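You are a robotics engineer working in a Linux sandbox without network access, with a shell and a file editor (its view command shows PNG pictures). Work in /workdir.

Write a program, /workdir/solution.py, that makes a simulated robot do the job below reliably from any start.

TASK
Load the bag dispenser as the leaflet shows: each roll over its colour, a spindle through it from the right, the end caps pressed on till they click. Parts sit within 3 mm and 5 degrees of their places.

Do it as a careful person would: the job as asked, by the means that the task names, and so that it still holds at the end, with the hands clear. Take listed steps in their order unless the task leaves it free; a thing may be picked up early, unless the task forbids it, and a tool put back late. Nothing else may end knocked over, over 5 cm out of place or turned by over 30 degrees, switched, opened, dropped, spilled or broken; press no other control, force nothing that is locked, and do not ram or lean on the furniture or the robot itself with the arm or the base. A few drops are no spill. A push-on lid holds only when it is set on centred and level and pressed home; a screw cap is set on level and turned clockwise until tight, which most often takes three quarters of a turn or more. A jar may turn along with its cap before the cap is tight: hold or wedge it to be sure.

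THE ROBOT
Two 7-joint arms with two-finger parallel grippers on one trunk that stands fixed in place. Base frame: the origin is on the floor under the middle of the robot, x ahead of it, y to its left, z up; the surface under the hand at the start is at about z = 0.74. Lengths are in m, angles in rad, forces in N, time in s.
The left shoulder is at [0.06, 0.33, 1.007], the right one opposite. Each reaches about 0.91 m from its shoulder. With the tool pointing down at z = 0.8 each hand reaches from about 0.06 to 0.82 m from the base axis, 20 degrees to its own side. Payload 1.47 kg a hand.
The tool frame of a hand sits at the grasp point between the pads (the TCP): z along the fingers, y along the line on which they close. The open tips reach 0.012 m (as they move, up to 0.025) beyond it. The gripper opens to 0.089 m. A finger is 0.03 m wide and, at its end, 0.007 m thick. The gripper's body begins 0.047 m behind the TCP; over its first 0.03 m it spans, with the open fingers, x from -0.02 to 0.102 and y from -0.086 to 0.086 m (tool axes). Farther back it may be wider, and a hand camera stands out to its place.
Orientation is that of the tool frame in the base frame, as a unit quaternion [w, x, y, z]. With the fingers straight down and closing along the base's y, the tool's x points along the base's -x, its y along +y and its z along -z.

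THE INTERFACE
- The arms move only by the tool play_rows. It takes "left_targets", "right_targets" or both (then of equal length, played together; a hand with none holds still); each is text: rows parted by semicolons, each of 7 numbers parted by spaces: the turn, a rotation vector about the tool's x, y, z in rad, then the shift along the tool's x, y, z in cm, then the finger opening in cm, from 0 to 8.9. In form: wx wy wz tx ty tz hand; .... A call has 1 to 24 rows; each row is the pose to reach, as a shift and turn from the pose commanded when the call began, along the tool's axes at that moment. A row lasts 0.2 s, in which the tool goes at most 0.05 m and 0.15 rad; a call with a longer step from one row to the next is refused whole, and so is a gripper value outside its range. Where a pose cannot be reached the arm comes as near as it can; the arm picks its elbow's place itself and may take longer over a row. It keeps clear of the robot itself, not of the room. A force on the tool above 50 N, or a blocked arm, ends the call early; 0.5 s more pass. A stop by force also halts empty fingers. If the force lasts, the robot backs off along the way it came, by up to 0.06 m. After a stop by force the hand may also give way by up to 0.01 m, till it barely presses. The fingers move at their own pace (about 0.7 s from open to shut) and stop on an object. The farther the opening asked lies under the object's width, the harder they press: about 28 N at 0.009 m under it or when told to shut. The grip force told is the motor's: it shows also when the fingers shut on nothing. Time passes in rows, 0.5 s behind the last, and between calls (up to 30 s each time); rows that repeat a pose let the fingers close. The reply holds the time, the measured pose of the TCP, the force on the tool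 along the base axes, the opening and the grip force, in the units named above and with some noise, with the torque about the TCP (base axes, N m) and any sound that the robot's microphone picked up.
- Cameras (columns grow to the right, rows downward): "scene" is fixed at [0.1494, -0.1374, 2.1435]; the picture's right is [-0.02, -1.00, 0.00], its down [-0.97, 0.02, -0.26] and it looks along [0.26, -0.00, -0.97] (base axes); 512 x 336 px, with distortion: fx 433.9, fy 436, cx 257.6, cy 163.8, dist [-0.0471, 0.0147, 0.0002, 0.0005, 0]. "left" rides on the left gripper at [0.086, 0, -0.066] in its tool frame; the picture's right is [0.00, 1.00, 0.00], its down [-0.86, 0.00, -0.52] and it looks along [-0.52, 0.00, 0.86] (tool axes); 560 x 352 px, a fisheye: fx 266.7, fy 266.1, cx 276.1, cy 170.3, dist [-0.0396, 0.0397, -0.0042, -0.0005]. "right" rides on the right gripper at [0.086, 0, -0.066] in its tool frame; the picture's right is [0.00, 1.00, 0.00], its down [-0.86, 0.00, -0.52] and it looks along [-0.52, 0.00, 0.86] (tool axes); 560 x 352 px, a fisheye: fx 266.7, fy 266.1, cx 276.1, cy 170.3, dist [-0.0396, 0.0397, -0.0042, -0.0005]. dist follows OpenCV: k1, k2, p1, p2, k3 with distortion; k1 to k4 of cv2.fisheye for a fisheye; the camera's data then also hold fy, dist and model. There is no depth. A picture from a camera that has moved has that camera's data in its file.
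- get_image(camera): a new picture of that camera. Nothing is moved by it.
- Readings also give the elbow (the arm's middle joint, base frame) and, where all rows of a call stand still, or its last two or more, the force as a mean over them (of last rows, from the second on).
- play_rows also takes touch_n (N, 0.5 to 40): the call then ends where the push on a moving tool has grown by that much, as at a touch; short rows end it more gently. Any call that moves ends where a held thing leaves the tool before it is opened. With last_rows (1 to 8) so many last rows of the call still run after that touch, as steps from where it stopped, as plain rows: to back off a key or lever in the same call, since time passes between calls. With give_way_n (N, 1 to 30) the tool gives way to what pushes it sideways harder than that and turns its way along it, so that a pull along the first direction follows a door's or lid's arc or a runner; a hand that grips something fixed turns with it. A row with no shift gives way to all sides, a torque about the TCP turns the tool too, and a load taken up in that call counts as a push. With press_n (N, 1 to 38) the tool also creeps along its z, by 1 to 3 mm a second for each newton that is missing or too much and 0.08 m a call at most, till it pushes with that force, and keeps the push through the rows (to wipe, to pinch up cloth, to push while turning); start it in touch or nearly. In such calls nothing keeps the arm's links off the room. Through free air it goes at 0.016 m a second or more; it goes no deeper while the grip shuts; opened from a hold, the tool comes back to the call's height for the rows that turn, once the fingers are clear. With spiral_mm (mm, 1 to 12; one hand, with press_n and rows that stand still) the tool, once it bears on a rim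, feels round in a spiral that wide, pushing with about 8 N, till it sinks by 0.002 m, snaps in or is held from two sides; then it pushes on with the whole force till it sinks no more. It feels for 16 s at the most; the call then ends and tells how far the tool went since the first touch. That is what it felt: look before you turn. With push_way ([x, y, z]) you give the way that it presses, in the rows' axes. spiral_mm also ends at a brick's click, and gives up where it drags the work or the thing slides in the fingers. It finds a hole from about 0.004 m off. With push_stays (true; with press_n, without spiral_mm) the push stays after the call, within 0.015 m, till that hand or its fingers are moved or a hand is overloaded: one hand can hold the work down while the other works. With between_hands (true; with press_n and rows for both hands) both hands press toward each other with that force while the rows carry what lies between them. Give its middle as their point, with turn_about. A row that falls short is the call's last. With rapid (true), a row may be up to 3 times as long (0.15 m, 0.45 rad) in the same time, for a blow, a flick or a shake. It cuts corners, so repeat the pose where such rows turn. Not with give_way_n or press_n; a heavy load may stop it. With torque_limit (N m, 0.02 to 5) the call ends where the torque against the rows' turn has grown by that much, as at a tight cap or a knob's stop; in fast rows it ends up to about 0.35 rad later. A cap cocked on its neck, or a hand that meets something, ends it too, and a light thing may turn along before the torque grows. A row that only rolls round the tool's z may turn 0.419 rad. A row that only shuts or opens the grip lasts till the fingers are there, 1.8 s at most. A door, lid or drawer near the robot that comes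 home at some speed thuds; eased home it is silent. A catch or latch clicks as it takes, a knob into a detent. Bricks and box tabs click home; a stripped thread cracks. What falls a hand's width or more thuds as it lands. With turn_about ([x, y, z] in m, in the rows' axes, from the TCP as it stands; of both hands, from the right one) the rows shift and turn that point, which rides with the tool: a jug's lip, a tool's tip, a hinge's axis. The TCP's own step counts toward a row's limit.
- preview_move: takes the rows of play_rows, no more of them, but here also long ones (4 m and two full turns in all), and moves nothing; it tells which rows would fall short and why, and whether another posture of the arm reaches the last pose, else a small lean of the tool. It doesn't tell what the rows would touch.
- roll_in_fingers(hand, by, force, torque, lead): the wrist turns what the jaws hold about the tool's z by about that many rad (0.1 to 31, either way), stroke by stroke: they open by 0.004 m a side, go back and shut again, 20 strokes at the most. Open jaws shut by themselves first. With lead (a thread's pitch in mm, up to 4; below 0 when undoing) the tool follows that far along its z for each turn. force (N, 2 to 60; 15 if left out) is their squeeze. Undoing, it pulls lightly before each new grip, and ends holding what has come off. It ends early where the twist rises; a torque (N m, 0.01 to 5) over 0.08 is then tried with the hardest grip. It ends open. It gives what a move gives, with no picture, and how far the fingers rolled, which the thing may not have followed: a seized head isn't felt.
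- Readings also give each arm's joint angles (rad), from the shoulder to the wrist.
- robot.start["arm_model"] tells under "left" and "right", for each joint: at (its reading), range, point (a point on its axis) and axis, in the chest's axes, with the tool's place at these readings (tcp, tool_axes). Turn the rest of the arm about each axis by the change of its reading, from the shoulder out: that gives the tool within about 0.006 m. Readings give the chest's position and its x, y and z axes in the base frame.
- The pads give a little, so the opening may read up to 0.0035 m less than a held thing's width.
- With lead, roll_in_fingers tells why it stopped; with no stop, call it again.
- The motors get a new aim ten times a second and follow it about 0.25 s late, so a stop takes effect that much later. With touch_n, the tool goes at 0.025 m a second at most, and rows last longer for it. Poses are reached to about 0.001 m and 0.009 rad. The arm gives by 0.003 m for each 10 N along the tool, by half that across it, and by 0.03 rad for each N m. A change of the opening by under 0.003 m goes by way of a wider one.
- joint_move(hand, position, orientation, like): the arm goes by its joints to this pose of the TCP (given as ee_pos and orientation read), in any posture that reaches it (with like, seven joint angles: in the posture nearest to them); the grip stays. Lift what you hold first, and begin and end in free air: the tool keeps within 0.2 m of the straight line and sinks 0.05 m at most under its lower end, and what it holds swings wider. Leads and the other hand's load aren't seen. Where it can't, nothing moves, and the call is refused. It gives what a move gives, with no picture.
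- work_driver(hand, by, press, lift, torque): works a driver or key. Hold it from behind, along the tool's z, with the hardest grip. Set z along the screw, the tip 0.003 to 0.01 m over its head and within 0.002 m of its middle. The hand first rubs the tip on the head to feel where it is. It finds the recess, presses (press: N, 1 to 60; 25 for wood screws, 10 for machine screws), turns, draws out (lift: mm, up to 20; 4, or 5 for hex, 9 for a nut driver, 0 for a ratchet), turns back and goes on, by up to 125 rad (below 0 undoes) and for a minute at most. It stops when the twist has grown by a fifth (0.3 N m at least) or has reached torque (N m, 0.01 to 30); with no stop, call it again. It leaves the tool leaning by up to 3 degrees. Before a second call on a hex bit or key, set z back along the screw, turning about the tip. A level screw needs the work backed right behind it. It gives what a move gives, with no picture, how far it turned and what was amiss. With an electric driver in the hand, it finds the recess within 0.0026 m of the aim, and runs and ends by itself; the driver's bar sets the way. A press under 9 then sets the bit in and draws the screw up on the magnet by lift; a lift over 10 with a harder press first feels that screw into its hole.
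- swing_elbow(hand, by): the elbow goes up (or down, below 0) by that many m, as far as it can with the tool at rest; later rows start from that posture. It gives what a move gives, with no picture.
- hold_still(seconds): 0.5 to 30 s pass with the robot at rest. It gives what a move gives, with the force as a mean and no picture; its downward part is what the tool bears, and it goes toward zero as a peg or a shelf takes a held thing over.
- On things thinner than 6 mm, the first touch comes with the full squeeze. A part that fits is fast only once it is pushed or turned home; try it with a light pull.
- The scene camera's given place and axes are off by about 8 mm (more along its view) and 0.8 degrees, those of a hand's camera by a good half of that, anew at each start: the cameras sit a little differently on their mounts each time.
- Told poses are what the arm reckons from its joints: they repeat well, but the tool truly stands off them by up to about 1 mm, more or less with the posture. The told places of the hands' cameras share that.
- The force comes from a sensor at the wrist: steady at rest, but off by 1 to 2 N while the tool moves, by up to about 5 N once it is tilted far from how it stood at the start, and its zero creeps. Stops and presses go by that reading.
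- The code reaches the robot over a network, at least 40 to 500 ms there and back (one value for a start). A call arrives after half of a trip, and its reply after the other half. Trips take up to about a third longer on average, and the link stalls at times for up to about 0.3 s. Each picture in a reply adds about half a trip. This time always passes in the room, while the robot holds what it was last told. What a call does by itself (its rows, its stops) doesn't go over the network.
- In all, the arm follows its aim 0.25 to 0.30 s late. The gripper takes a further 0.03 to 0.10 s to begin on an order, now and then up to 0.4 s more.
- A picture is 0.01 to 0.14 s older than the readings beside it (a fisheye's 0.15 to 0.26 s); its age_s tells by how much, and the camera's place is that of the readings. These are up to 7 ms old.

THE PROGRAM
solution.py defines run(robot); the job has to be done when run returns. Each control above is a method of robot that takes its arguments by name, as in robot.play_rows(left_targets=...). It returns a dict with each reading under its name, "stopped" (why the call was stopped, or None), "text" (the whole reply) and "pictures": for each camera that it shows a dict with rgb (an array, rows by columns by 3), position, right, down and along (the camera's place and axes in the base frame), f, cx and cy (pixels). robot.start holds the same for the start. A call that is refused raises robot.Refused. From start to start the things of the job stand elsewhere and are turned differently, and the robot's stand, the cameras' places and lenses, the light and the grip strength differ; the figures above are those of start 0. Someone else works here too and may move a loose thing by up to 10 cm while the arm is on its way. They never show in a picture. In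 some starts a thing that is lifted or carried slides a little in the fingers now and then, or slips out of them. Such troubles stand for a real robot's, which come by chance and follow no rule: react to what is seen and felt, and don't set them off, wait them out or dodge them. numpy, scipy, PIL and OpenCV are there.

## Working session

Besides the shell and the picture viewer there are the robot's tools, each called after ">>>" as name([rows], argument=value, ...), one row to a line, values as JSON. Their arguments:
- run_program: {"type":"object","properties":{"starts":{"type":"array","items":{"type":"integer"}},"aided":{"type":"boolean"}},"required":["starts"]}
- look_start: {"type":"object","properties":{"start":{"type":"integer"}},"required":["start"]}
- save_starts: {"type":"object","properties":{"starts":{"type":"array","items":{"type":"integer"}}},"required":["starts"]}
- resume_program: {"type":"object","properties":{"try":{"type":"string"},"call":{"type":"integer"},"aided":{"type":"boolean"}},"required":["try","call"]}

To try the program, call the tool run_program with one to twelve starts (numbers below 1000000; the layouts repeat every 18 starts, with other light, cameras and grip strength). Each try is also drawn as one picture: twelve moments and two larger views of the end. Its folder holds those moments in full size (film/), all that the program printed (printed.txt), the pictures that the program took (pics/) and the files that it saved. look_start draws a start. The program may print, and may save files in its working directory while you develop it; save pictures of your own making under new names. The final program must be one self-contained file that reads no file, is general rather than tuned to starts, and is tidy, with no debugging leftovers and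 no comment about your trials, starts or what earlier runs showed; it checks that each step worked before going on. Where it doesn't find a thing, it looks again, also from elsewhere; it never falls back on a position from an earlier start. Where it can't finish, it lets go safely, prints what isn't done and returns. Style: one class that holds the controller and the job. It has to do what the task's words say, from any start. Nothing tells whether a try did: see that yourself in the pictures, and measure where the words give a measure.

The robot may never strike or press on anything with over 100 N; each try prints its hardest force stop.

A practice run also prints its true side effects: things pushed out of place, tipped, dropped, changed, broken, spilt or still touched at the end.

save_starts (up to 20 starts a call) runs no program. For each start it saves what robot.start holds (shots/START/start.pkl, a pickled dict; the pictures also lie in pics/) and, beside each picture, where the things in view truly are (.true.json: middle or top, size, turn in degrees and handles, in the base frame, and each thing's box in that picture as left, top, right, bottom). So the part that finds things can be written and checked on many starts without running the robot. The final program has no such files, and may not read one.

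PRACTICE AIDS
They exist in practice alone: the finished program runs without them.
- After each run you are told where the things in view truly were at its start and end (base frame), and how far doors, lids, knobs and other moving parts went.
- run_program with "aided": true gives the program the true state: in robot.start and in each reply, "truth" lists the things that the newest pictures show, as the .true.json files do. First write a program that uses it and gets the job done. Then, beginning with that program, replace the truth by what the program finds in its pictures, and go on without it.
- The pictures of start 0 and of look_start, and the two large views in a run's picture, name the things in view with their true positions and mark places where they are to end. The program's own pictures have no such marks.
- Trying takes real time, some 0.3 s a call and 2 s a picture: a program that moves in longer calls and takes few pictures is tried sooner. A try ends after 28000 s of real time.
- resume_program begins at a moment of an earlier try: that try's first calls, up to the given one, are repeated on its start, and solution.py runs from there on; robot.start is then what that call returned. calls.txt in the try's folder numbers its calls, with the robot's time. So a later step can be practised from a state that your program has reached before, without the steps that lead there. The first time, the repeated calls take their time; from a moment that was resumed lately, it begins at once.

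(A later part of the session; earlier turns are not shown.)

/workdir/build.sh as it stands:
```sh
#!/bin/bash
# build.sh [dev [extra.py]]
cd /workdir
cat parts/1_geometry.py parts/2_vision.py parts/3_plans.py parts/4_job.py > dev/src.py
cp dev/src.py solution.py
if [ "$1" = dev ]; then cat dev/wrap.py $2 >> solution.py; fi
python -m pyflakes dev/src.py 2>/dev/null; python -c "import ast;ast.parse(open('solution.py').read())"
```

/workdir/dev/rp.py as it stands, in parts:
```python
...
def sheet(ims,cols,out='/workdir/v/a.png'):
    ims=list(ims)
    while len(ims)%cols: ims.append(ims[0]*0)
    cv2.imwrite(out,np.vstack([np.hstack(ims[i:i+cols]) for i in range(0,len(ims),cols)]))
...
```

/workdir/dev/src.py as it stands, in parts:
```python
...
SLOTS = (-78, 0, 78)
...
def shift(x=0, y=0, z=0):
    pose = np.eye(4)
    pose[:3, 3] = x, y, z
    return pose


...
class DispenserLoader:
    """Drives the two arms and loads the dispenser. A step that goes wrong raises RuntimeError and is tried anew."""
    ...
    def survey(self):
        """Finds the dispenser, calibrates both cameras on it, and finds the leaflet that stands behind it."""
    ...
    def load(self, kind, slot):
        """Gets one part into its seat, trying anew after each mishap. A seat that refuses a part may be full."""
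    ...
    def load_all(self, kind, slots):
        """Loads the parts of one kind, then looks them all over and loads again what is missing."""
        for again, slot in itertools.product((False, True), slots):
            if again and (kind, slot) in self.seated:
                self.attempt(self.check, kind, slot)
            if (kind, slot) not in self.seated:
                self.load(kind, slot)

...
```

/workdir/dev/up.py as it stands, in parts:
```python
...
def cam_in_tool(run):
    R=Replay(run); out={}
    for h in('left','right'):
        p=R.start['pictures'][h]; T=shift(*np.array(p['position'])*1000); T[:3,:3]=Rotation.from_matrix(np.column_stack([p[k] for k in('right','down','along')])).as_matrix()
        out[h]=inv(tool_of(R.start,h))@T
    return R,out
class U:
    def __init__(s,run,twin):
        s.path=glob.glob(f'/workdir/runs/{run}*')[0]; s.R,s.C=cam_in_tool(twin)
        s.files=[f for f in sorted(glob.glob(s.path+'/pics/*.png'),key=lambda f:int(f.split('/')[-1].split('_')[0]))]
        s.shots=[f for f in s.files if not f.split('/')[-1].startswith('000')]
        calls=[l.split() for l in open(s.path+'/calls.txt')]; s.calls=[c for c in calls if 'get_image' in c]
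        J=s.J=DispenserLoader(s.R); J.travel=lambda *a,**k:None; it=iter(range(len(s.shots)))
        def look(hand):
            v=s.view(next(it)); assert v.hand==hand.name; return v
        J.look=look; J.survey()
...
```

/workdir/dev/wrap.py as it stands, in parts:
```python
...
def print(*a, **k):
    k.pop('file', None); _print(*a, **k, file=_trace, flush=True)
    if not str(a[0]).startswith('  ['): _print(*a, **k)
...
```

>>> run_program(starts=[204,205,206,207,208,209,210,211,212,213,214,215])

```text
start 204: the program ran to its end; ended at 584 s after 367 calls; force stops 0; side effects: none; picture: runs/032_start204/film.png
truly, at the start (base frame, m): green bag roll middle [0.559, 0.155, 0.769], turned 26.0 degrees; spindle middle [0.525, -0.44, 0.761], turned -7.0 degrees; black bag roll middle [0.419, 0.086, 0.769], turned 26.0 degrees; spindle middle [0.584, -0.448, 0.761], turned -7.0 degrees; blue bag roll middle [0.489, 0.121, 0.769], turned 26.0 degrees; spindle middle [0.642, -0.455, 0.761], turned 173.0 degrees; end cap middle [0.559, -0.017, 0.753], turned 66.0 degrees; end cap middle [0.574, -0.061, 0.753], turned 120.0 degrees; end cap middle [0.67, 0.011, 0.753], turned 71.0 degrees; roll board middle [0.489, 0.121, 0.744], turned -64.0 degrees
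truly, at the end (base frame, m): green bag roll middle [0.532, -0.175, 0.797], turned 0.0 degrees; spindle middle [0.532, -0.18, 0.797], turned 0.0 degrees; black bag roll middle [0.61, -0.175, 0.797], turned 180.0 degrees; spindle middle [0.688, -0.18, 0.797], turned -180.0 degrees; blue bag roll middle [0.688, -0.175, 0.797], turned 179.0 degrees; spindle middle [0.61, -0.18, 0.797], turned -180.0 degrees; end cap middle [0.61, -0.086, 0.797], turned 180.0 degrees; end cap middle [0.533, -0.086, 0.797], turned 0.0 degrees; end cap middle [0.688, -0.086, 0.797], turned 180.0 degrees; yellow cloth middle [0.422, 0.586, 0.757], its own corners [[0.341, 0.613, 0.741], [0.358, 0.533, 0.741], [0.539, 0.538, 0.741], [0.394, 0.66, 0.769]], 28% lying open; pink cloth middle [0.592, 0.588, 0.759], its own corners [[0.525, 0.647, 0.741], [0.584, 0.601, 0.741], [0.613, 0.47, 0.741], [0.552, 0.645, 0.753]], 22% lying open; spindle rest middle [0.583, -0.44, 0.752], turned -98.0 degrees; squeegee strip middle [0.575, -0.615, 0.747], turned -2.0 degrees; hair comb middle [0.575, -0.66, 0.754], turned 2.0 degrees; front castor middle [0.702, -0.609, 0.747], turned 3.0 degrees; front castor middle [0.7, -0.657, 0.747], turned -5.0 degrees
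Trying again: the roll slipped out of the left hand.
The dispenser is loaded.

start 205: the program ran to its end; ended at 545 s after 344 calls; force stops 0; side effects: none; picture: runs/032_start205/film.png
truly, at the start (base frame, m): green bag roll middle [0.676, 0.174, 0.769], turned 1.0 degrees; spindle middle [0.499, -0.383, 0.761], turned 16.0 degrees; black bag roll middle [0.52, 0.172, 0.769], turned 1.0 degrees; spindle middle [0.557, -0.366, 0.761], turned 16.0 degrees; blue bag roll middle [0.598, 0.173, 0.769], turned 1.0 degrees; spindle middle [0.613, -0.35, 0.761], turned -164.0 degrees; end cap middle [0.459, 0.03, 0.753], turned 50.0 degrees; end cap middle [0.636, -0.022, 0.753], turned 106.0 degrees; end cap middle [0.656, 0.067, 0.753], turned 102.0 degrees; roll board middle [0.598, 0.173, 0.744], turned -89.0 degrees
truly, at the end (base frame, m): green bag roll middle [0.482, -0.126, 0.797], turned 180.0 degrees; spindle middle [0.482, -0.13, 0.797], turned 0.0 degrees; black bag roll middle [0.56, -0.125, 0.797], turned -1.0 degrees; spindle middle [0.561, -0.13, 0.797], turned 0.0 degrees; blue bag roll middle [0.639, -0.125, 0.797], turned -180.0 degrees; spindle middle [0.638, -0.13, 0.797], turned 180.0 degrees; end cap middle [0.482, -0.036, 0.797], turned 179.0 degrees; end cap middle [0.561, -0.036, 0.797], turned 180.0 degrees; end cap middle [0.638, -0.036, 0.797], turned 0.0 degrees; yellow cloth middle [0.372, 0.636, 0.757], its own corners [[0.291, 0.663, 0.741], [0.308, 0.583, 0.741], [0.489, 0.588, 0.741], [0.344, 0.71, 0.769]], 28% lying open; squeegee strip middle [0.525, -0.565, 0.747], turned -2.0 degrees; hair comb middle [0.525, -0.61, 0.754], turned 2.0 degrees; pink cloth middle [0.542, 0.638, 0.759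], its own corners [[0.475, 0.697, 0.741], [0.534, 0.651, 0.741], [0.563, 0.52, 0.741], [0.501, 0.695, 0.753]], 22% lying open; spindle rest middle [0.553, -0.36, 0.752], turned -74.0 degrees; front castor middle [0.652, -0.559, 0.747], turned 3.0 degrees; front castor middle [0.65, -0.607, 0.747], turned -5.0 degrees
The dispenser is loaded.

start 206: the program ran to its end; ended at 649 s after 369 calls; force stops 0; side effects: none; picture: runs/032_start206/film.png
truly, at the start (base frame, m): green bag roll middle [0.611, 0.169, 0.769], turned -23.0 degrees; spindle middle [0.376, -0.407, 0.761], turned 17.0 degrees; black bag roll middle [0.468, 0.23, 0.769], turned -23.0 degrees; spindle middle [0.433, -0.389, 0.761], turned 17.0 degrees; blue bag roll middle [0.539, 0.2, 0.769], turned -23.0 degrees; spindle middle [0.489, -0.371, 0.761], turned -162.0 degrees; end cap middle [0.369, -0.082, 0.753], turned 95.0 degrees; end cap middle [0.558, 0.006, 0.753], turned 96.0 degrees; end cap middle [0.618, 0.058, 0.753], turned 53.0 degrees; roll board middle [0.539, 0.2, 0.744], turned -113.0 degrees; spindle rest middle [0.43, -0.382, 0.752], turned -73.0 degrees; dispenser leaflet middle [0.816, -0.131, 0.873], turned -99.0 degrees
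truly, at the end (base frame, m): green bag roll middle [0.482, -0.126, 0.797], turned -180.0 degrees; spindle middle [0.639, -0.13, 0.797], turned 0.0 degrees; black bag roll middle [0.561, -0.126, 0.797], turned -1.0 degrees; spindle middle [0.482, -0.13, 0.797], turned -180.0 degrees; blue bag roll middle [0.638, -0.125, 0.797], turned -179.0 degrees; spindle middle [0.559, -0.13, 0.797], turned -180.0 degrees; end cap middle [0.559, -0.036, 0.797], turned 1.0 degrees; end cap middle [0.482, -0.036, 0.797], turned 180.0 degrees; end cap middle [0.639, -0.036, 0.797], turned 0.0 degrees; yellow cloth middle [0.372, 0.636, 0.757], its own corners [[0.291, 0.663, 0.741], [0.308, 0.583, 0.741], [0.489, 0.588, 0.741], [0.344, 0.71, 0.769]], 28% lying open; spindle rest middle [0.43, -0.381, 0.752], turned -72.0 degrees; squeegee strip middle [0.525, -0.565, 0.747], turned -2.0 degrees; hair comb middle [0.525, -0.61, 0.754], turned 2.0 degrees; pink cloth middle [0.542, 0.638, 0.759], its own corners [[0.475, 0.697, 0.741], [0.534, 0.651, 0.741], [0.563, 0.52, 0.741], [0.501, 0.695, 0.753]], 22% lying open; front castor middle [0.652, -0.559, 0.747], turned 3.0 degrees; front castor middle [0.65, -0.607, 0.747], turned -5.0 degrees
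The dispenser is loaded.

start 207: the program ran to its end; ended at 681 s after 376 calls; force stops 0; side effects: none; picture: runs/032_start207/film.png
truly, at the start (base frame, m): green bag roll middle [0.567, 0.175, 0.769], turned -19.0 degrees; spindle middle [0.446, -0.414, 0.761], turned 33.0 degrees; black bag roll middle [0.419, 0.226, 0.769], turned -19.0 degrees; spindle middle [0.497, -0.381, 0.761], turned 33.0 degrees; blue bag roll middle [0.493, 0.2, 0.769], turned -19.0 degrees; spindle middle [0.546, -0.349, 0.761], turned -147.0 degrees; end cap middle [0.435, 0.039, 0.753], turned 70.0 degrees; end cap middle [0.64, -0.009, 0.753], turned 102.0 degrees; end cap middle [0.582, 0.014, 0.753], turned 116.0 degrees; roll board middle [0.493, 0.2, 0.744], turned -109.0 degrees; pink cloth middle [0.542, 0.638, 0.759], its own corners [[0.475, 0.697, 0.741], [0.534, 0.651, 0.741], [0.563, 0.52, 0.741], [0.501, 0.695, 0.753]], 22% lying open; yellow cloth middle [0.372, 0.636, 0.757], its own corners [[0.291, 0.663, 0.741], [0.308, 0.583, 0.741], [0.489, 0.588, 0.741], [0.344, 0.71, 0.769]], 28% lying open; cloth tray middle [0.735, 0.57, 0.757], turned -90.0 degrees; spindle rest middle [0.492, -0.375, 0.752], turned -57.0 degrees
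truly, at the end (base frame, m): green bag roll middle [0.482, -0.125, 0.797], turned 180.0 degrees; spindle middle [0.482, -0.13, 0.797], turned 180.0 degrees; black bag roll middle [0.561, -0.127, 0.797], turned -180.0 degrees; spindle middle [0.561, -0.13, 0.797], turned 0.0 degrees; blue bag roll middle [0.639, -0.125, 0.797], turned -179.0 degrees; spindle middle [0.639, -0.13, 0.797], turned 180.0 degrees; end cap middle [0.639, -0.036, 0.797], turned 178.0 degrees; end cap middle [0.561, -0.036, 0.797], turned 0.0 degrees; end cap middle [0.482, -0.036, 0.797], turned 180.0 degrees; yellow cloth middle [0.372, 0.636, 0.757], its own corners [[0.291, 0.663, 0.741], [0.308, 0.583, 0.741], [0.489, 0.588, 0.741], [0.344, 0.71, 0.769]], 28% lying open; squeegee strip middle [0.525, -0.565, 0.747], turned -2.0 degrees; hair comb middle [0.525, -0.61, 0.754], turned 2.0 degrees; spindle rest middle [0.491, -0.376, 0.752], turned -57.0 degrees; pink cloth middle [0.542, 0.638, 0.759], its own corners [[0.475, 0.697, 0.741], [0.534, 0.651, 0.741], [0.563, 0.52, 0.741], [0.501, 0.695, 0.753]], 22% lying open; front castor middle [0.652, -0.559, 0.747], turned 3.0 degrees; front castor middle [0.65, -0.607, 0.747], turned -5.0 degrees
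Trying again: the roll slipped out of the left hand.
Trying again: the fingers met something on the way down to the roll.
The dispenser is loaded.

start 208: the program ran to its end; ended at 613 s after 346 calls; force stops 0; side effects: none; picture: runs/032_start208/film.png
truly, at the start (base frame, m): green bag roll middle [0.599, 0.206, 0.769], turned 27.0 degrees; spindle middle [0.565, -0.329, 0.761], turned -19.0 degrees; black bag roll middle [0.46, 0.136, 0.769], turned 27.0 degrees; spindle middle [0.622, -0.348, 0.761], turned -19.0 degrees; blue bag roll middle [0.529, 0.171, 0.769], turned 27.0 degrees; spindle middle [0.678, -0.367, 0.761], turned 162.0 degrees; end cap middle [0.419, -0.068, 0.753], turned 118.0 degrees; end cap middle [0.539, 0.034, 0.753], turned 91.0 degrees; end cap middle [0.618, 0.014, 0.753], turned 81.0 degrees; roll board middle [0.529, 0.171, 0.744], turned -63.0 degrees; spindle rest middle [0.624, -0.341, 0.752], turned -109.0 degrees
truly, at the end (base frame, m): green bag roll middle [0.532, -0.125, 0.797], turned 0.0 degrees; spindle middle [0.689, -0.13, 0.797], turned 0.0 degrees; black bag roll middle [0.61, -0.125, 0.797], turned 0.0 degrees; spindle middle [0.61, -0.13, 0.797], turned 0.0 degrees; blue bag roll middle [0.689, -0.125, 0.797], turned -180.0 degrees; spindle middle [0.532, -0.13, 0.797], turned 180.0 degrees; end cap middle [0.689, -0.036, 0.797], turned 180.0 degrees; end cap middle [0.532, -0.036, 0.797], turned 180.0 degrees; end cap middle [0.611, -0.036, 0.797], turned 0.0 degrees; yellow cloth middle [0.422, 0.636, 0.757], its own corners [[0.341, 0.663, 0.741], [0.358, 0.583, 0.741], [0.539, 0.588, 0.741], [0.394, 0.71, 0.769]], 28% lying open; squeegee strip middle [0.575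, -0.565, 0.747], turned -2.0 degrees; hair comb middle [0.575, -0.61, 0.754], turned 2.0 degrees; pink cloth middle [0.592, 0.638, 0.759], its own corners [[0.525, 0.697, 0.741], [0.584, 0.651, 0.741], [0.613, 0.52, 0.741], [0.551, 0.695, 0.753]], 22% lying open; spindle rest middle [0.623, -0.341, 0.752], turned -109.0 degrees; front castor middle [0.702, -0.559, 0.747], turned 3.0 degrees; sole plate middle [0.615, -0.726, 0.747], turned -180.0 degrees
The dispenser is loaded.

start 209: the program ran to its end; ended at 667 s after 373 calls; force stops 0; side effects: none; picture: runs/032_start209/film.png
truly, at the start (base frame, m): green bag roll middle [0.603, 0.204, 0.769], turned -2.0 degrees; spindle middle [0.431, -0.368, 0.761], turned 13.0 degrees; black bag roll middle [0.447, 0.21, 0.769], turned -2.0 degrees; spindle middle [0.49, -0.355, 0.761], turned 13.0 degrees; blue bag roll middle [0.525, 0.207, 0.769], turned -2.0 degrees; spindle middle [0.547, -0.342, 0.761], turned -167.0 degrees; end cap middle [0.491, 0.018, 0.753], turned 94.0 degrees; end cap middle [0.538, 0.073, 0.753], turned 114.0 degrees; end cap middle [0.696, -0.071, 0.753], turned 57.0 degrees; spindle rest middle [0.488, -0.348, 0.752], turned -77.0 degrees; roll board middle [0.525, 0.207, 0.744], turned -92.0 degrees
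truly, at the end (base frame, m): green bag roll middle [0.482, -0.126, 0.797], turned -180.0 degrees; spindle middle [0.483, -0.13, 0.797], turned 0.0 degrees; black bag roll middle [0.561, -0.125, 0.797], turned 0.0 degrees; spindle middle [0.561, -0.13, 0.797], turned 0.0 degrees; blue bag roll middle [0.638, -0.125, 0.797], turned 180.0 degrees; spindle middle [0.639, -0.13, 0.797], turned 0.0 degrees; end cap middle [0.483, -0.036, 0.797], turned 0.0 degrees; end cap middle [0.639, -0.036, 0.797], turned 178.0 degrees; end cap middle [0.561, -0.036, 0.797], turned 1.0 degrees; yellow cloth middle [0.372, 0.636, 0.757], its own corners [[0.291, 0.663, 0.741], [0.308, 0.583, 0.741], [0.489, 0.588, 0.741], [0.344, 0.71, 0.769]], 28% lying open; squeegee strip middle [0.525, -0.565, 0.747], turned -2.0 degrees; hair comb middle [0.525, -0.61, 0.754], turned 2.0 degrees; pink cloth middle [0.542, 0.638, 0.759], its own corners [[0.475, 0.697, 0.741], [0.534, 0.651, 0.741], [0.563, 0.52, 0.741], [0.501, 0.695, 0.753]], 22% lying open; spindle rest middle [0.486, -0.348, 0.752], turned -77.0 degrees; front castor middle [0.652, -0.559, 0.747], turned 3.0 degrees; front castor middle [0.65, -0.607, 0.747], turned -5.0 degrees
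The dispenser is loaded.

start 210: the program ran to its end; ended at 743 s after 352 calls; force stops 0; side effects: none; picture: runs/032_start210/film.png
truly, at the start (base frame, m): green bag roll middle [0.771, 0.128, 0.769], turned -7.0 degrees; spindle middle [0.432, -0.372, 0.761], turned 1.0 degrees; black bag roll middle [0.616, 0.147, 0.769], turned -7.0 degrees; spindle middle [0.492, -0.371, 0.761], turned 1.0 degrees; blue bag roll middle [0.694, 0.137, 0.769], turned -7.0 degrees; spindle middle [0.551, -0.37, 0.761], turned -179.0 degrees; end cap middle [0.612, 0.023, 0.753], turned 93.0 degrees; end cap middle [0.526, -0.065, 0.753], turned 95.0 degrees; end cap middle [0.66, -0.028, 0.753], turned 70.0 degrees
truly, at the end (base frame, m): green bag roll middle [0.533, -0.176, 0.797], turned 0.0 degrees; spindle middle [0.689, -0.181, 0.797], turned 0.0 degrees; black bag roll middle [0.611, -0.175, 0.797], turned 180.0 degrees; spindle middle [0.611, -0.181, 0.797], turned 0.0 degrees; blue bag roll middle [0.689, -0.176, 0.797], turned -1.0 degrees; spindle middle [0.532, -0.181, 0.797], turned 0.0 degrees; end cap middle [0.689, -0.086, 0.797], turned 180.0 degrees; end cap middle [0.533, -0.086, 0.797], turned 0.0 degrees; end cap middle [0.611, -0.086, 0.797], turned 0.0 degrees; yellow cloth middle [0.422, 0.585, 0.757], its own corners [[0.342, 0.613, 0.741], [0.358, 0.533, 0.741], [0.54, 0.538, 0.741], [0.394, 0.66, 0.769]], 28% lying open; spindle rest middle [0.491, -0.364, 0.752], turned -89.0 degrees; pink cloth middle [0.592, 0.588, 0.759], its own corners [[0.525, 0.647, 0.741], [0.584, 0.601, 0.741], [0.613, 0.469, 0.741], [0.552, 0.645, 0.753]], 22% lying open; squeegee strip middle [0.575, -0.615, 0.747], turned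 -2.0 degrees; hair comb middle [0.575, -0.66, 0.754], turned 2.0 degrees; front castor middle [0.702, -0.609, 0.747], turned 3.0 degrees; front castor middle [0.7, -0.657, 0.747], turned -5.0 degrees
Trying again: the roll slipped out of the left hand.
The dispenser is loaded.

start 211: the program ran to its end; ended at 578 s after 345 calls; force stops 0; side effects: none; picture: runs/032_start211/film.png
truly, at the start (base frame, m): green bag roll middle [0.716, 0.158, 0.769], turned 21.0 degrees; spindle middle [0.586, -0.492, 0.761], turned 3.0 degrees; black bag roll middle [0.57, 0.101, 0.769], turned 21.0 degrees; spindle middle [0.646, -0.489, 0.761], turned 3.0 degrees; blue bag roll middle [0.643, 0.129, 0.769], turned 21.0 degrees; spindle middle [0.705, -0.486, 0.761], turned -177.0 degrees; end cap middle [0.417, -0.092, 0.753], turned 59.0 degrees; end cap middle [0.588, -0.01, 0.753], turned 92.0 degrees; end cap middle [0.547, -0.074, 0.753], turned 124.0 degrees
truly, at the end (base frame, m): green bag roll middle [0.532, -0.175, 0.797], turned 0.0 degrees; spindle middle [0.533, -0.18, 0.797], turned 0.0 degrees; black bag roll middle [0.611, -0.176, 0.797], turned 180.0 degrees; spindle middle [0.611, -0.18, 0.797], turned 0.0 degrees; blue bag roll middle [0.688, -0.175, 0.797], turned 0.0 degrees; spindle middle [0.687, -0.18, 0.797], turned -180.0 degrees; end cap middle [0.611, -0.086, 0.797], turned 161.0 degrees; end cap middle [0.687, -0.086, 0.797], turned 180.0 degrees; end cap middle [0.532, -0.086, 0.797], turned 1.0 degrees; yellow cloth middle [0.422, 0.586, 0.757], its own corners [[0.341, 0.613, 0.741], [0.358, 0.533, 0.741], [0.539, 0.538, 0.741], [0.394, 0.66, 0.769]], 28% lying open; pink cloth middle [0.592, 0.588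, 0.759], its own corners [[0.525, 0.647, 0.741], [0.584, 0.601, 0.741], [0.613, 0.47, 0.741], [0.552, 0.645, 0.753]], 22% lying open; squeegee strip middle [0.575, -0.615, 0.747], turned -2.0 degrees; hair comb middle [0.575, -0.66, 0.754], turned 2.0 degrees; spindle rest middle [0.645, -0.481, 0.752], turned -87.0 degrees; front castor middle [0.702, -0.609, 0.747], turned 3.0 degrees; front castor middle [0.7, -0.657, 0.747], turned -5.0 degrees
The dispenser is loaded.

start 212: the program ran to its end; ended at 700 s after 416 calls; force stops 0; side effects: none; picture: runs/032_start212/film.png
truly, at the start (base frame, m): green bag roll middle [0.678, 0.146, 0.769], turned -4.0 degrees; spindle middle [0.458, -0.383, 0.761], turned 39.0 degrees; black bag roll middle [0.522, 0.156, 0.769], turned -4.0 degrees; spindle middle [0.504, -0.345, 0.761], turned 39.0 degrees; blue bag roll middle [0.6, 0.151, 0.769], turned -4.0 degrees; spindle middle [0.55, -0.308, 0.761], turned -141.0 degrees; end cap middle [0.493, 0.018, 0.753], turned 54.0 degrees; end cap middle [0.426, -0.058, 0.753], turned 89.0 degrees; end cap middle [0.651, 0.013, 0.753], turned 103.0 degrees; spindle rest middle [0.499, -0.339, 0.752], turned -51.0 degrees; roll board middle [0.6, 0.151, 0.744], turned -94.0 degrees; dispenser leaflet middle [0.812, -0.193, 0.873], turned -95.0 degrees
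truly, at the end (base frame, m): green bag roll middle [0.482, -0.125, 0.797], turned 180.0 degrees; spindle middle [0.482, -0.131, 0.797], turned 180.0 degrees; black bag roll middle [0.56, -0.126, 0.797], turned 0.0 degrees; spindle middle [0.56, -0.131, 0.797], turned 180.0 degrees; blue bag roll middle [0.638, -0.126, 0.797], turned 180.0 degrees; spindle middle [0.638, -0.131, 0.797], turned 0.0 degrees; end cap middle [0.483, -0.036, 0.797], turned 179.0 degrees; end cap middle [0.639, -0.036, 0.797], turned 1.0 degrees; end cap middle [0.561, -0.036, 0.797], turned 173.0 degrees; yellow cloth middle [0.372, 0.635, 0.757], its own corners [[0.292, 0.663, 0.741], [0.308, 0.583, 0.741], [0.49, 0.588, 0.741], [0.344, 0.71, 0.769]], 28% lying open; squeegee strip middle [0.525, -0.565, 0.747], turned -2.0 degrees; hair comb middle [0.525, -0.61, 0.754], turned 2.0 degrees; pink cloth middle [0.542, 0.638, 0.759], its own corners [[0.475, 0.697, 0.741], [0.534, 0.651, 0.741], [0.563, 0.519, 0.741], [0.502, 0.695, 0.753]], 22% lying open; spindle rest middle [0.499, -0.34, 0.752], turned -51.0 degrees; front castor middle [0.652, -0.559, 0.747], turned 3.0 degrees; front castor middle [0.65, -0.607, 0.747], turned -5.0 degrees
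Trying again: the roll slipped out of the left hand.
Trying again: the left hand did not get there: out of reach.
Trying again: the roll slipped out of the left hand.
Trying again: the left hand did not get there: out of reach.
Trying again: the roll slipped out of the left hand.
The dispenser is loaded.

start 213: the program ran to its end; ended at 716 s after 371 calls; force stops 0; side effects: none; picture: runs/032_start213/film.png
truly, at the start (base frame, m): green bag roll middle [0.742, 0.215, 0.769], turned 0.0 degrees; spindle middle [0.57, -0.362, 0.761], turned 21.0 degrees; black bag roll middle [0.586, 0.213, 0.769], turned 0.0 degrees; spindle middle [0.626, -0.34, 0.761], turned 21.0 degrees; blue bag roll middle [0.664, 0.214, 0.769], turned 0.0 degrees; spindle middle [0.681, -0.32, 0.761], turned -159.0 degrees; end cap middle [0.512, 0.038, 0.753], turned 108.0 degrees; end cap middle [0.565, 0.067, 0.753], turned 114.0 degrees; end cap middle [0.781, -0.021, 0.753], turned 62.0 degrees; roll board middle [0.664, 0.214, 0.744], turned -90.0 degrees
truly, at the end (base frame, m): green bag roll middle [0.532, -0.076, 0.797], turned 0.0 degrees; spindle middle [0.533, -0.08, 0.797], turned 0.0 degrees; black bag roll middle [0.61, -0.075, 0.797], turned -180.0 degrees; spindle middle [0.611, -0.08, 0.797], turned 0.0 degrees; blue bag roll middle [0.688, -0.075, 0.797], turned -180.0 degrees; spindle middle [0.689, -0.08, 0.797], turned 0.0 degrees; end cap middle [0.533, 0.014, 0.797], turned 179.0 degrees; end cap middle [0.611, 0.014, 0.797], turned 179.0 degrees; end cap middle [0.689, 0.014, 0.797], turned 171.0 degrees; yellow cloth middle [0.422, 0.686, 0.757], its own corners [[0.341, 0.713, 0.741], [0.358, 0.633, 0.741], [0.539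, 0.638, 0.741], [0.394, 0.76, 0.769]], 28% lying open; hair comb middle [0.575, -0.56, 0.754], turned 2.0 degrees; squeegee strip middle [0.575, -0.515, 0.747], turned -2.0 degrees; pink cloth middle [0.592, 0.688, 0.759], its own corners [[0.525, 0.747, 0.741], [0.584, 0.701, 0.741], [0.613, 0.57, 0.741], [0.551, 0.745, 0.753]], 22% lying open; sole plate middle [0.615, -0.676, 0.747], turned -180.0 degrees; spindle rest middle [0.622, -0.333, 0.752], turned -70.0 degrees; front castor middle [0.702, -0.509, 0.747], turned 3.0 degrees
The dispenser is loaded.

start 214: the program ran to its end; ended at 667 s after 345 calls; force stops 0; side effects: none; picture: runs/032_start214/film.png
truly, at the start (base frame, m): green bag roll middle [0.66, 0.144, 0.769], turned -11.0 degrees; spindle middle [0.413, -0.374, 0.761], turned 27.0 degrees; black bag roll middle [0.507, 0.175, 0.769], turned -11.0 degrees; spindle middle [0.466, -0.347, 0.761], turned 27.0 degrees; blue bag roll middle [0.584, 0.159, 0.769], turned -11.0 degrees; spindle middle [0.518, -0.32, 0.761], turned -153.0 degrees; end cap middle [0.4, -0.037, 0.753], turned 68.0 degrees; end cap middle [0.475, 0.041, 0.753], turned 121.0 degrees; end cap middle [0.665, 0.003, 0.753], turned 87.0 degrees; roll board middle [0.584, 0.159, 0.744], turned -101.0 degrees; spindle rest middle [0.462, -0.34, 0.752], turned -63.0 degrees
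truly, at the end (base frame, m): green bag roll middle [0.482, -0.126, 0.797], turned 0.0 degrees; spindle middle [0.483, -0.13, 0.797], turned -180.0 degrees; black bag roll middle [0.56, -0.125, 0.797], turned 0.0 degrees; spindle middle [0.561, -0.13, 0.797], turned -180.0 degrees; blue bag roll middle [0.639, -0.126, 0.797], turned -180.0 degrees; spindle middle [0.638, -0.13, 0.797], turned 180.0 degrees; end cap middle [0.483, -0.036, 0.797], turned 3.0 degrees; end cap middle [0.639, -0.036, 0.797], turned 0.0 degrees; end cap middle [0.561, -0.036, 0.797], turned 0.0 degrees; yellow cloth middle [0.372, 0.636, 0.757], its own corners [[0.291, 0.663, 0.741], [0.308, 0.583, 0.741], [0.489, 0.588, 0.741], [0.344, 0.71, 0.769]], 28% lying open; squeegee strip middle [0.525, -0.565, 0.747], turned -2.0 degrees; hair comb middle [0.525, -0.61, 0.754], turned 2.0 degrees; pink cloth middle [0.542, 0.638, 0.759], its own corners [[0.475, 0.697, 0.741], [0.534, 0.651, 0.741], [0.563, 0.52, 0.741], [0.501, 0.695, 0.753]], 22% lying open; spindle rest middle [0.462, -0.34, 0.752], turned -63.0 degrees; front castor middle [0.652, -0.559, 0.747], turned 3.0 degrees; front castor middle [0.65, -0.607, 0.747], turned -5.0 degrees
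The dispenser is loaded.

start 215: the program ran to its end; ended at 553 s after 357 calls; force stops 0; side effects: none; picture: runs/032_start215/film.png
truly, at the start (base frame, m): green bag roll middle [0.652, 0.258, 0.769], turned 21.0 degrees; spindle middle [0.385, -0.322, 0.761], turned 0.0 degrees; black bag roll middle [0.507, 0.201, 0.769], turned 21.0 degrees; spindle middle [0.445, -0.322, 0.761], turned 0.0 degrees; blue bag roll middle [0.58, 0.229, 0.769], turned 21.0 degrees; spindle middle [0.504, -0.323, 0.761], turned 180.0 degrees; end cap middle [0.404, -0.031, 0.753], turned 127.0 degrees; end cap middle [0.593, 0.034, 0.753], turned 122.0 degrees; end cap middle [0.509, 0.089, 0.753], turned 62.0 degrees; spindle rest middle [0.445, -0.315, 0.752], turned -90.0 degrees; roll board middle [0.58, 0.229, 0.744], turned -69.0 degrees; dispenser leaflet middle [0.794, -0.133, 0.873], turned -88.0 degrees
truly, at the end (base frame, m): green bag roll middle [0.483, -0.076, 0.797], turned 0.0 degrees; spindle middle [0.638, -0.081, 0.797], turned -180.0 degrees; black bag roll middle [0.561, -0.076, 0.797], turned 0.0 degrees; spindle middle [0.559, -0.081, 0.797], turned 180.0 degrees; blue bag roll middle [0.639, -0.075, 0.797], turned 180.0 degrees; spindle middle [0.481, -0.081, 0.797], turned -180.0 degrees; end cap middle [0.639, 0.014, 0.797], turned 0.0 degrees; end cap middle [0.56, 0.014, 0.797], turned 180.0 degrees; end cap middle [0.481, 0.014, 0.797], turned 180.0 degrees; hair comb middle [0.525, -0.56, 0.754], turned 2.0 degrees; squeegee strip middle [0.525, -0.515, 0.747], turned -2.0 degrees; yellow cloth middle [0.372, 0.685, 0.757], its own corners [[0.292, 0.713, 0.741], [0.308, 0.633, 0.741], [0.49, 0.638,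 0.741], [0.344, 0.76, 0.769]], 28% lying open; spindle rest middle [0.444, -0.315, 0.752], turned -90.0 degrees; pink cloth middle [0.542, 0.688, 0.759], its own corners [[0.475, 0.747, 0.741], [0.534, 0.701, 0.741], [0.563, 0.569, 0.741], [0.502, 0.745, 0.753]], 22% lying open; sole plate middle [0.565, -0.676, 0.747], turned -180.0 degrees; front castor middle [0.652, -0.509, 0.747], turned 3.0 degrees
The dispenser is loaded.
```

View /workdir/runs/032_start212/film.png

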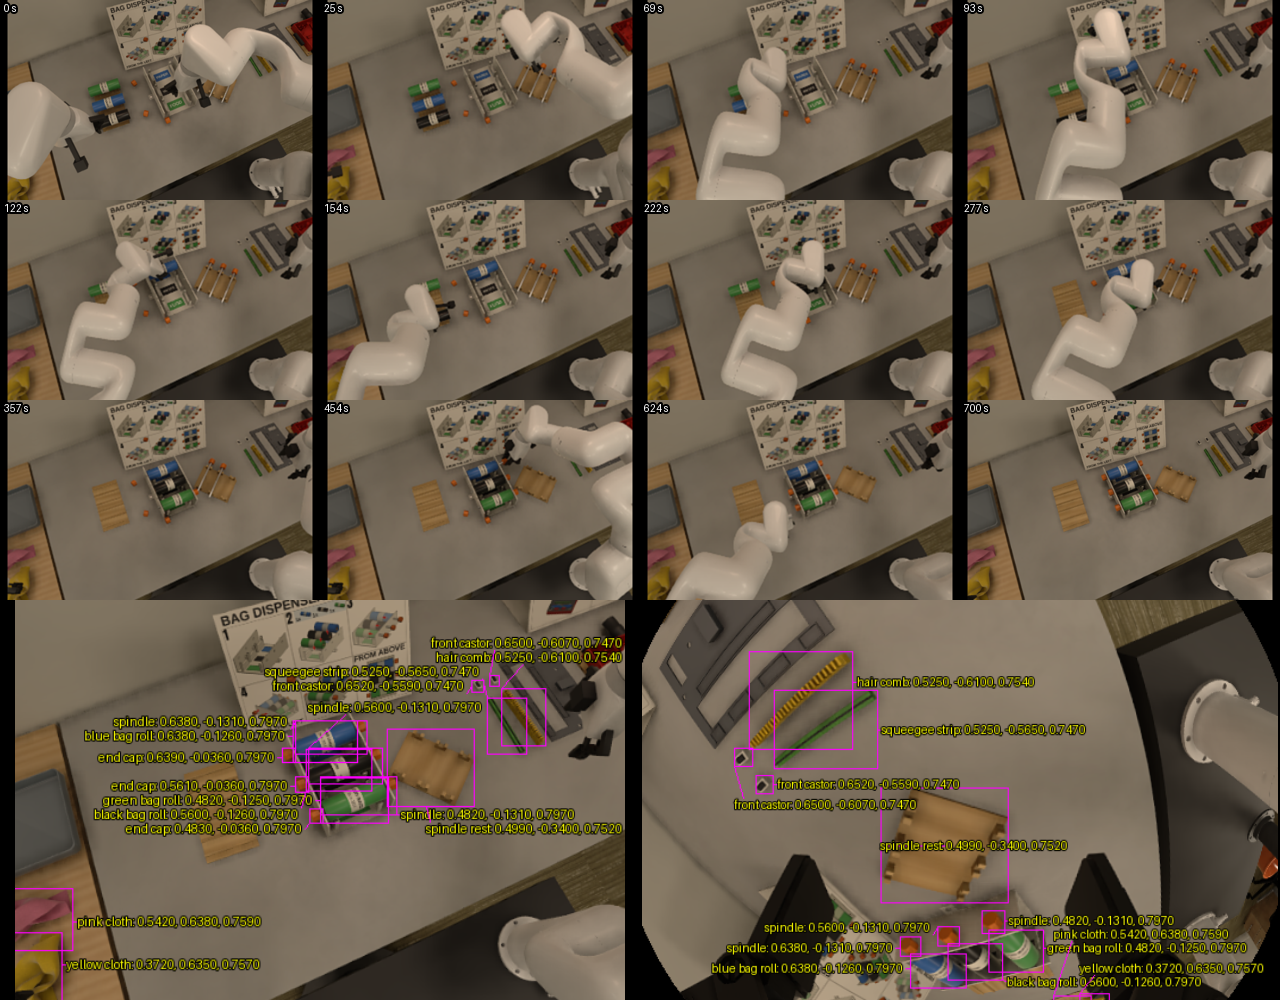

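```bash
cd /workdir/dev && cat > t66.py <<'E'
from up import *
run=sys.argv[1]; a,b=int(sys.argv[2]),int(sys.argv[3])
path=glob.glob(f'/workdir/runs/{run}*')[0]; R,C=cam_in_tool('029')
F=[f for f in sorted(glob.glob(path+'/pics/*.png'),key=lambda f:int(f.split('/')[-1].split('_')[0])) if not f.split('/')[-1].startswith('000')]
calls=[l.split() for l in open(path+'/calls.txt')]; G=[c for c in calls if 'get_image' in c]; ims=[]
for i in range(a,b):
    f=F[i]; p=json.load(open(f[:-4]+'.json')); h=f[:-4].split('_')[-1]
    T=shift(*np.array(p['position'])*1000); T[:3,:3]=Rotation.from_matrix(np.column_stack([p[k] for k in('right','down','along')])).as_matrix(); T=T@inv(C[h])
    print(i,'call',G[i][0],G[i][1],h,T[:3,3].round().astype(int),(T[:3,2]*100).round().astype(int))
    im=cv2.resize(cv2.imread(f),None,fx=.5,fy=.5,interpolation=cv2.INTER_AREA)[::-1,::-1].copy(); cv2.putText(im,str(i),(5,20),0,.6,(0,255,255),2); ims.append(im)
sheet(ims,6)
E
python t66.py 032_start212 16 64 | paste - - 
```

```text
16 call 38 57.5 left [ 642  244 1009] [   0    0 -100]	17 call 40 59.5 left [657 229 978] [   0    0 -100]
18 call 42 63.7 left [667 183 978] [   1    1 -100]	19 call 44 68.9 left [600 131 836] [  4  51 -86]
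20 call 50 82.1 left [ 642 -136  866] [  0 -50 -87]	21 call 55 90.7 left [ 637  -43 1002] [ 20 -16 -97]
22 call 57 92.8 left [630 -96 974] [ 21 -16 -97]	23 call 59 97.7 left [ 604 -135  977] [ 20 -17 -97]
24 call 61 101.9 left [642 -89 859] [  0 -50 -86]	25 call 66 108.8 left [ 640 -119  862] [  0 -50 -87]
26 call 85 137.4 left [ 614 -107  916] [ 20 -16 -97]	27 call 87 140.2 left [ 527  116 1009] [   0    0 -100]
28 call 89 142.1 left [512 144 945] [   0    0 -100]	29 call 91 146.2 left [553 158 945] [   0    0 -100]
30 call 93 149.9 left [524 157 836] [   0    0 -100]	31 call 101 163.1 left [ 494 -148 1008] [ 19 -17 -97]
32 call 103 165.1 left [ 519 -112  975] [ 19 -17 -97]	33 call 105 168.9 left [458 -89 945] [ 44 -16 -88]
34 call 107 174.1 left [ 565 -121  886] [   0    1 -100]	35 call 113 184.8 left [ 476 -134 1003] [ 20 -18 -96]
36 call 115 186.8 left [ 492 -109  974] [ 19 -18 -97]	37 call 117 191.3 left [531 -95 978] [ 19 -17 -97]
38 call 119 197.2 left [ 561 -121  865] [   0    1 -100]	39 call 124 204.4 left [ 562 -123  860] [   0    0 -100]
40 call 143 231.8 left [562 -95 918] [  0 -26 -97]	41 call 145 234.4 left [ 483  106 1008] [   0    0 -100]
42 call 147 237.1 left [651 173 945] [   1    0 -100]	43 call 149 241.1 left [668 210 945] [   0    0 -100]
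44 call 151 244.3 left [682 144 837] [   0    0 -100]	45 call 157 256.8 left [ 484 -124  860] [   0    0 -100]
46 call 176 284.1 left [ 483 -127  921] [   0    0 -100]	47 call 178 286.3 left [632 -96 917] [  7 -25 -97]
48 call 180 288.5 left [ 538 -105  917] [ 19 -17 -97]	49 call 182 290.7 left [ 483 -126  921] [   0    0 -100]
50 call 185 296.7 right [ 423 -511 1009] [   0    0 -100]	51 call 187 298.8 right [ 489 -463  917] [   0    0 -100]
52 call 190 303.9 right [ 491 -461  916] [   0    0 -100]	53 call 193 310.5 right [ 536 -430  878] [-22 -13 -97]
54 call 195 317.3 right [ 535 -472  830] [-25  23 -94]	55 call 200 325.3 right [ 481 -406  811] [  0  34 -94]
56 call 203 328.0 right [ 482 -406  810] [  0  33 -94]	57 call 215 350.2 right [ 474 -206  894] [   0    0 -100]
58 call 218 354.6 right [ 561 -546 1009] [   0    0 -100]	59 call 222 362.2 right [ 554 -432  916] [   1   -1 -100]
60 call 224 366.3 right [ 554 -430  917] [   0    0 -100]	61 call 226 373.5 right [ 505 -429  870] [ 43  14 -89]
62 call 228 379.8 right [ 584 -433  830] [-28  22 -93]	63 call 233 387.8 right [ 559 -406  811] [  0  34 -94]
```

View /workdir/v/a.png

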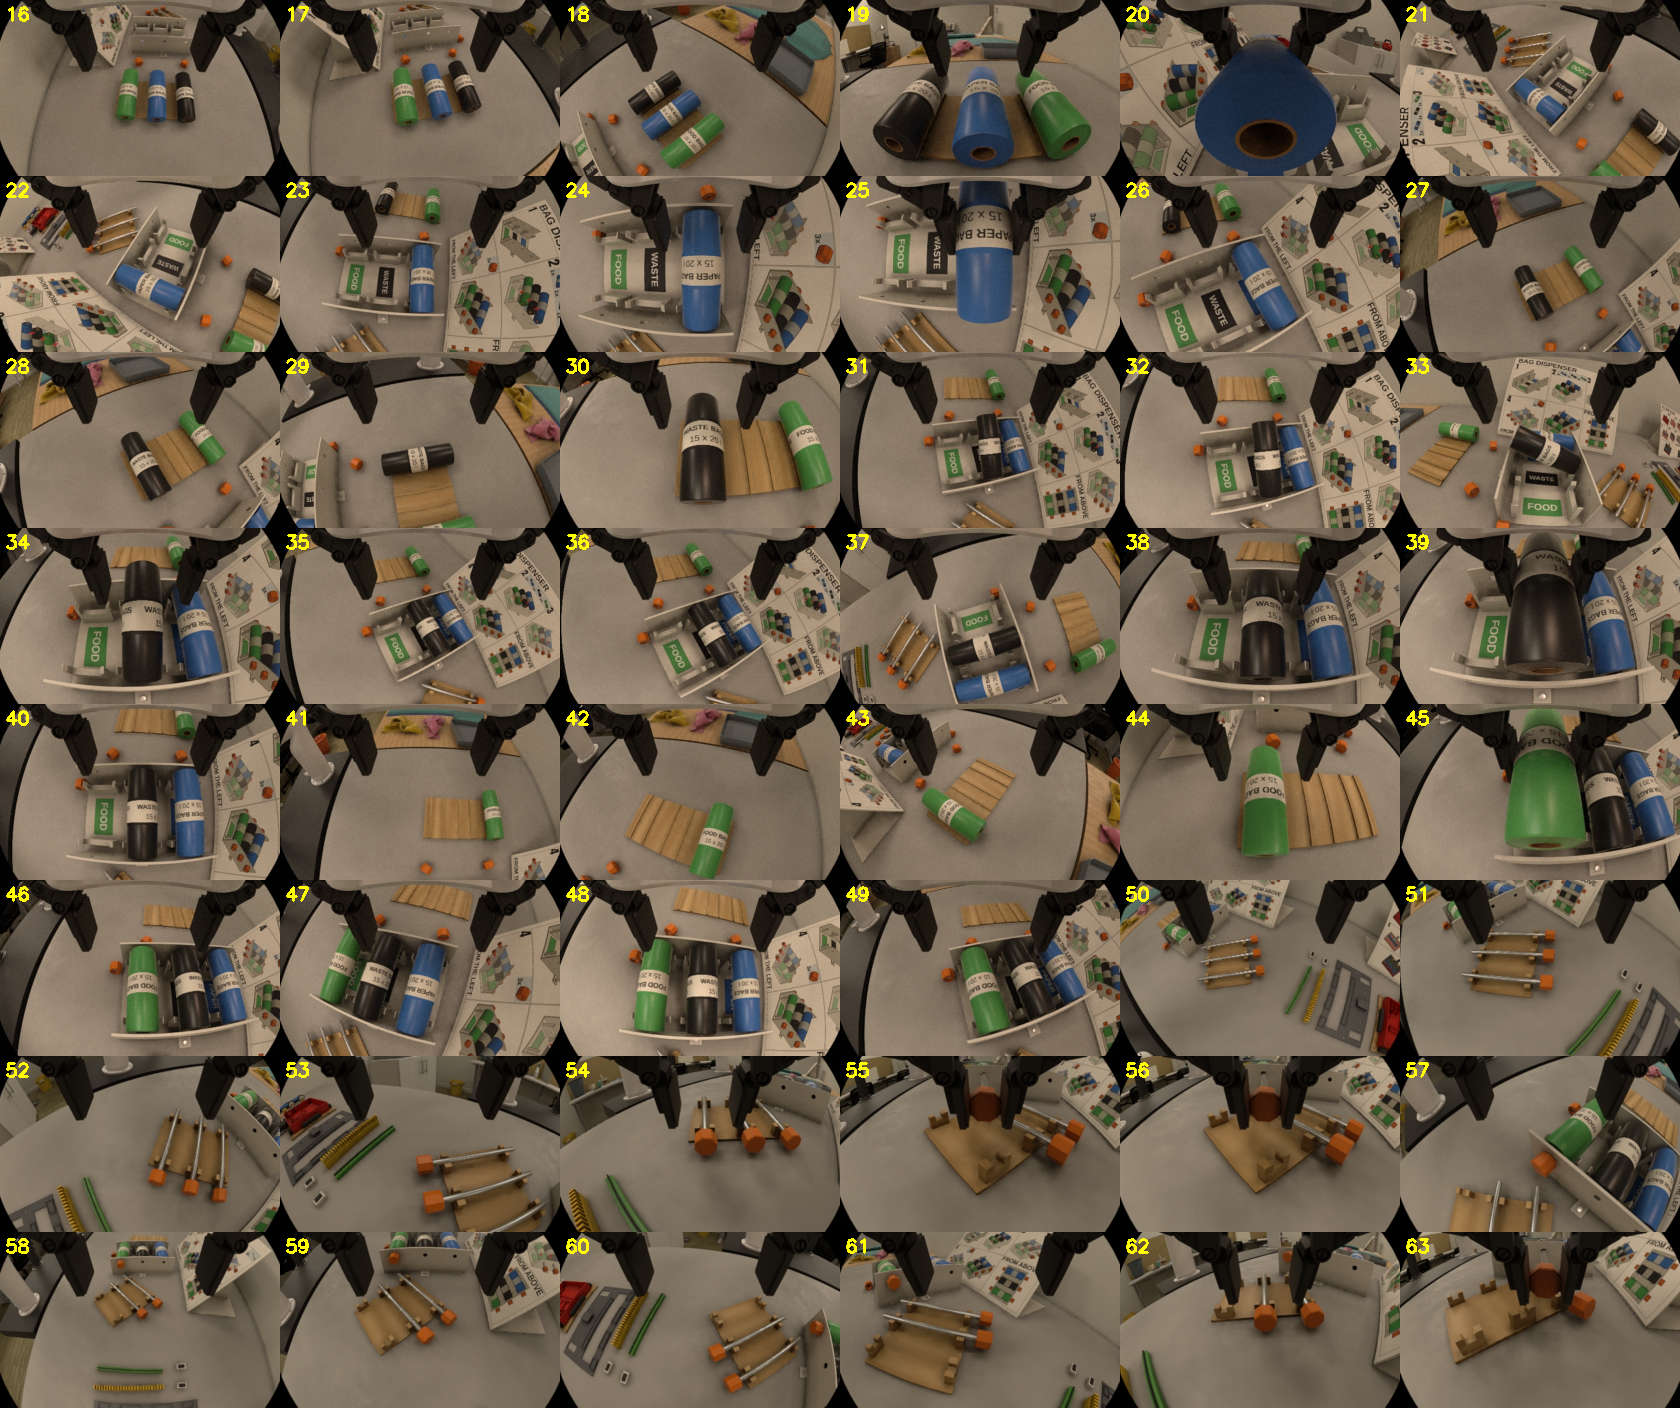

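```bash
cd /workdir && sed -n '49,56p;92,102p;106,114p' runs/032_start212/calls.txt | tr '\n' ';'; cat > dev/rollsonly.py <<'E'

def job(robot):
    J = DispenserLoader(robot); J.survey(); J.load_all('roll', SLOTS[::-1])
E
./build.sh dev dev/rollsonly.py
```

```text
49 81.9 s play_rows;50 82.1 s get_image;51 84.3 s play_rows;52 86.3 s play_rows;53 88.9 s play_rows;54 90.5 s play_rows;55 90.7 s get_image;56 92.7 s play_rows;92 149.7 s play_rows;93 149.9 s get_image;94 151.1 s play_rows;95 152.2 s play_rows;96 154.5 s play_rows;97 155.9 s play_rows;98 159.9 s play_rows;99 161.8 s play_rows;100 163.0 s play_rows;101 163.1 s get_image;102 164.9 s play_rows;106 173.9 s play_rows;107 174.1 s get_image;108 175.2 s play_rows;109 177.5 s play_rows;110 179.4 s play_rows;111 182.2 s play_rows;112 184.7 s play_rows;113 184.8 s get_image;114 186.6 s play_rows;
```

>>> run_program(starts=[212,207], aided=true)

```text
start 212: the program ran to its end; ended at 216 s after 141 calls; force stops 0; side effects: none; picture: runs/033_start212/film.png
truly, at the start (base frame, m): green bag roll middle [0.678, 0.146, 0.769], turned -4.0 degrees; spindle middle [0.458, -0.383, 0.761], turned 39.0 degrees; black bag roll middle [0.522, 0.156, 0.769], turned -4.0 degrees; spindle middle [0.504, -0.345, 0.761], turned 39.0 degrees; blue bag roll middle [0.6, 0.151, 0.769], turned -4.0 degrees; spindle middle [0.55, -0.308, 0.761], turned -141.0 degrees; end cap middle [0.493, 0.018, 0.753], turned 54.0 degrees; end cap middle [0.426, -0.058, 0.753], turned 89.0 degrees; end cap middle [0.651, 0.013, 0.753], turned 103.0 degrees; spindle rest middle [0.499, -0.339, 0.752], turned -51.0 degrees; roll board middle [0.6, 0.151, 0.744], turned -94.0 degrees; dispenser leaflet middle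 [0.812, -0.193, 0.873], turned -95.0 degrees
truly, at the end (base frame, m): green bag roll middle [0.483, -0.126, 0.797], turned 1.0 degrees; spindle middle [0.458, -0.383, 0.761], turned 39.0 degrees; black bag roll middle [0.56, -0.126, 0.797], turned 0.0 degrees; spindle middle [0.504, -0.345, 0.761], turned 39.0 degrees; blue bag roll middle [0.638, -0.126, 0.797], turned -180.0 degrees; spindle middle [0.55, -0.308, 0.761], turned -141.0 degrees; end cap middle [0.493, 0.018, 0.753], turned 54.0 degrees; end cap middle [0.426, -0.058, 0.753], turned 89.0 degrees; end cap middle [0.651, 0.013, 0.753], turned 103.0 degrees; spindle rest middle [0.499, -0.339, 0.752], turned -51.0 degrees; squeegee strip middle [0.525, -0.565, 0.747], turned -2.0 degrees; hair comb middle [0.525, -0.61, 0.754], turned 2.0 degrees; dispenser leaflet middle [0.812, -0.193, 0.873], turned -95.0 degrees; roll board middle [0.602, 0.151, 0.744], turned -94.0 degrees; front castor middle [0.652, -0.559, 0.747], turned 3.0 degrees; front castor middle [0.65, -0.607, 0.747], turned -5.0 degrees
calls 142 pictures 37 cpu 14

start 207: the program ran to its end; ended at 267 s after 158 calls; force stops 0; side effects: none; picture: runs/033_start207/film.png
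truly, at the start (base frame, m): green bag roll middle [0.567, 0.175, 0.769], turned -19.0 degrees; spindle middle [0.446, -0.414, 0.761], turned 33.0 degrees; black bag roll middle [0.419, 0.226, 0.769], turned -19.0 degrees; spindle middle [0.497, -0.381, 0.761], turned 33.0 degrees; blue bag roll middle [0.493, 0.2, 0.769], turned -19.0 degrees; spindle middle [0.546, -0.349, 0.761], turned -147.0 degrees; end cap middle [0.435, 0.039, 0.753], turned 70.0 degrees; end cap middle [0.64, -0.009, 0.753], turned 102.0 degrees; end cap middle [0.582, 0.014, 0.753], turned 116.0 degrees; roll board middle [0.493, 0.2, 0.744], turned -109.0 degrees; pink cloth middle [0.542, 0.638, 0.759], its own corners [[0.475, 0.697, 0.741], [0.534, 0.651, 0.741], [0.563, 0.52, 0.741], [0.501, 0.695, 0.753]], 22% lying open; yellow cloth middle [0.372, 0.636, 0.757], its own corners [[0.291, 0.663, 0.741], [0.308, 0.583, 0.741], [0.489, 0.588, 0.741], [0.344, 0.71, 0.769]], 28% lying open; cloth tray middle [0.735, 0.57, 0.757], turned -90.0 degrees; spindle rest middle [0.492, -0.375, 0.752], turned -57.0 degrees
truly, at the end (base frame, m): green bag roll middle [0.482, -0.125, 0.797], turned -180.0 degrees; spindle middle [0.446, -0.414, 0.761], turned 33.0 degrees; black bag roll middle [0.56, -0.125, 0.797], turned 0.0 degrees; spindle middle [0.497, -0.381, 0.761], turned 33.0 degrees; blue bag roll middle [0.639, -0.125, 0.797], turned -180.0 degrees; spindle middle [0.546, -0.349, 0.761], turned -147.0 degrees; end cap middle [0.435, 0.039, 0.753], turned 70.0 degrees; end cap middle [0.582, 0.014, 0.753], turned 116.0 degrees; squeegee strip middle [0.525, -0.565, 0.747], turned -2.0 degrees; hair comb middle [0.525, -0.61, 0.754], turned 2.0 degrees; spindle rest middle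 [0.492, -0.375, 0.752], turned -57.0 degrees; dispenser leaflet middle [0.787, -0.209, 0.873], turned -94.0 degrees; roll board middle [0.494, 0.2, 0.744], turned -109.0 degrees; front castor middle [0.652, -0.559, 0.747], turned 3.0 degrees; front castor middle [0.65, -0.607, 0.747], turned -5.0 degrees; sole plate middle [0.565, -0.726, 0.747], turned -180.0 degrees
Trying again: the roll slipped out of the left hand.
calls 159 pictures 41 cpu 17
```

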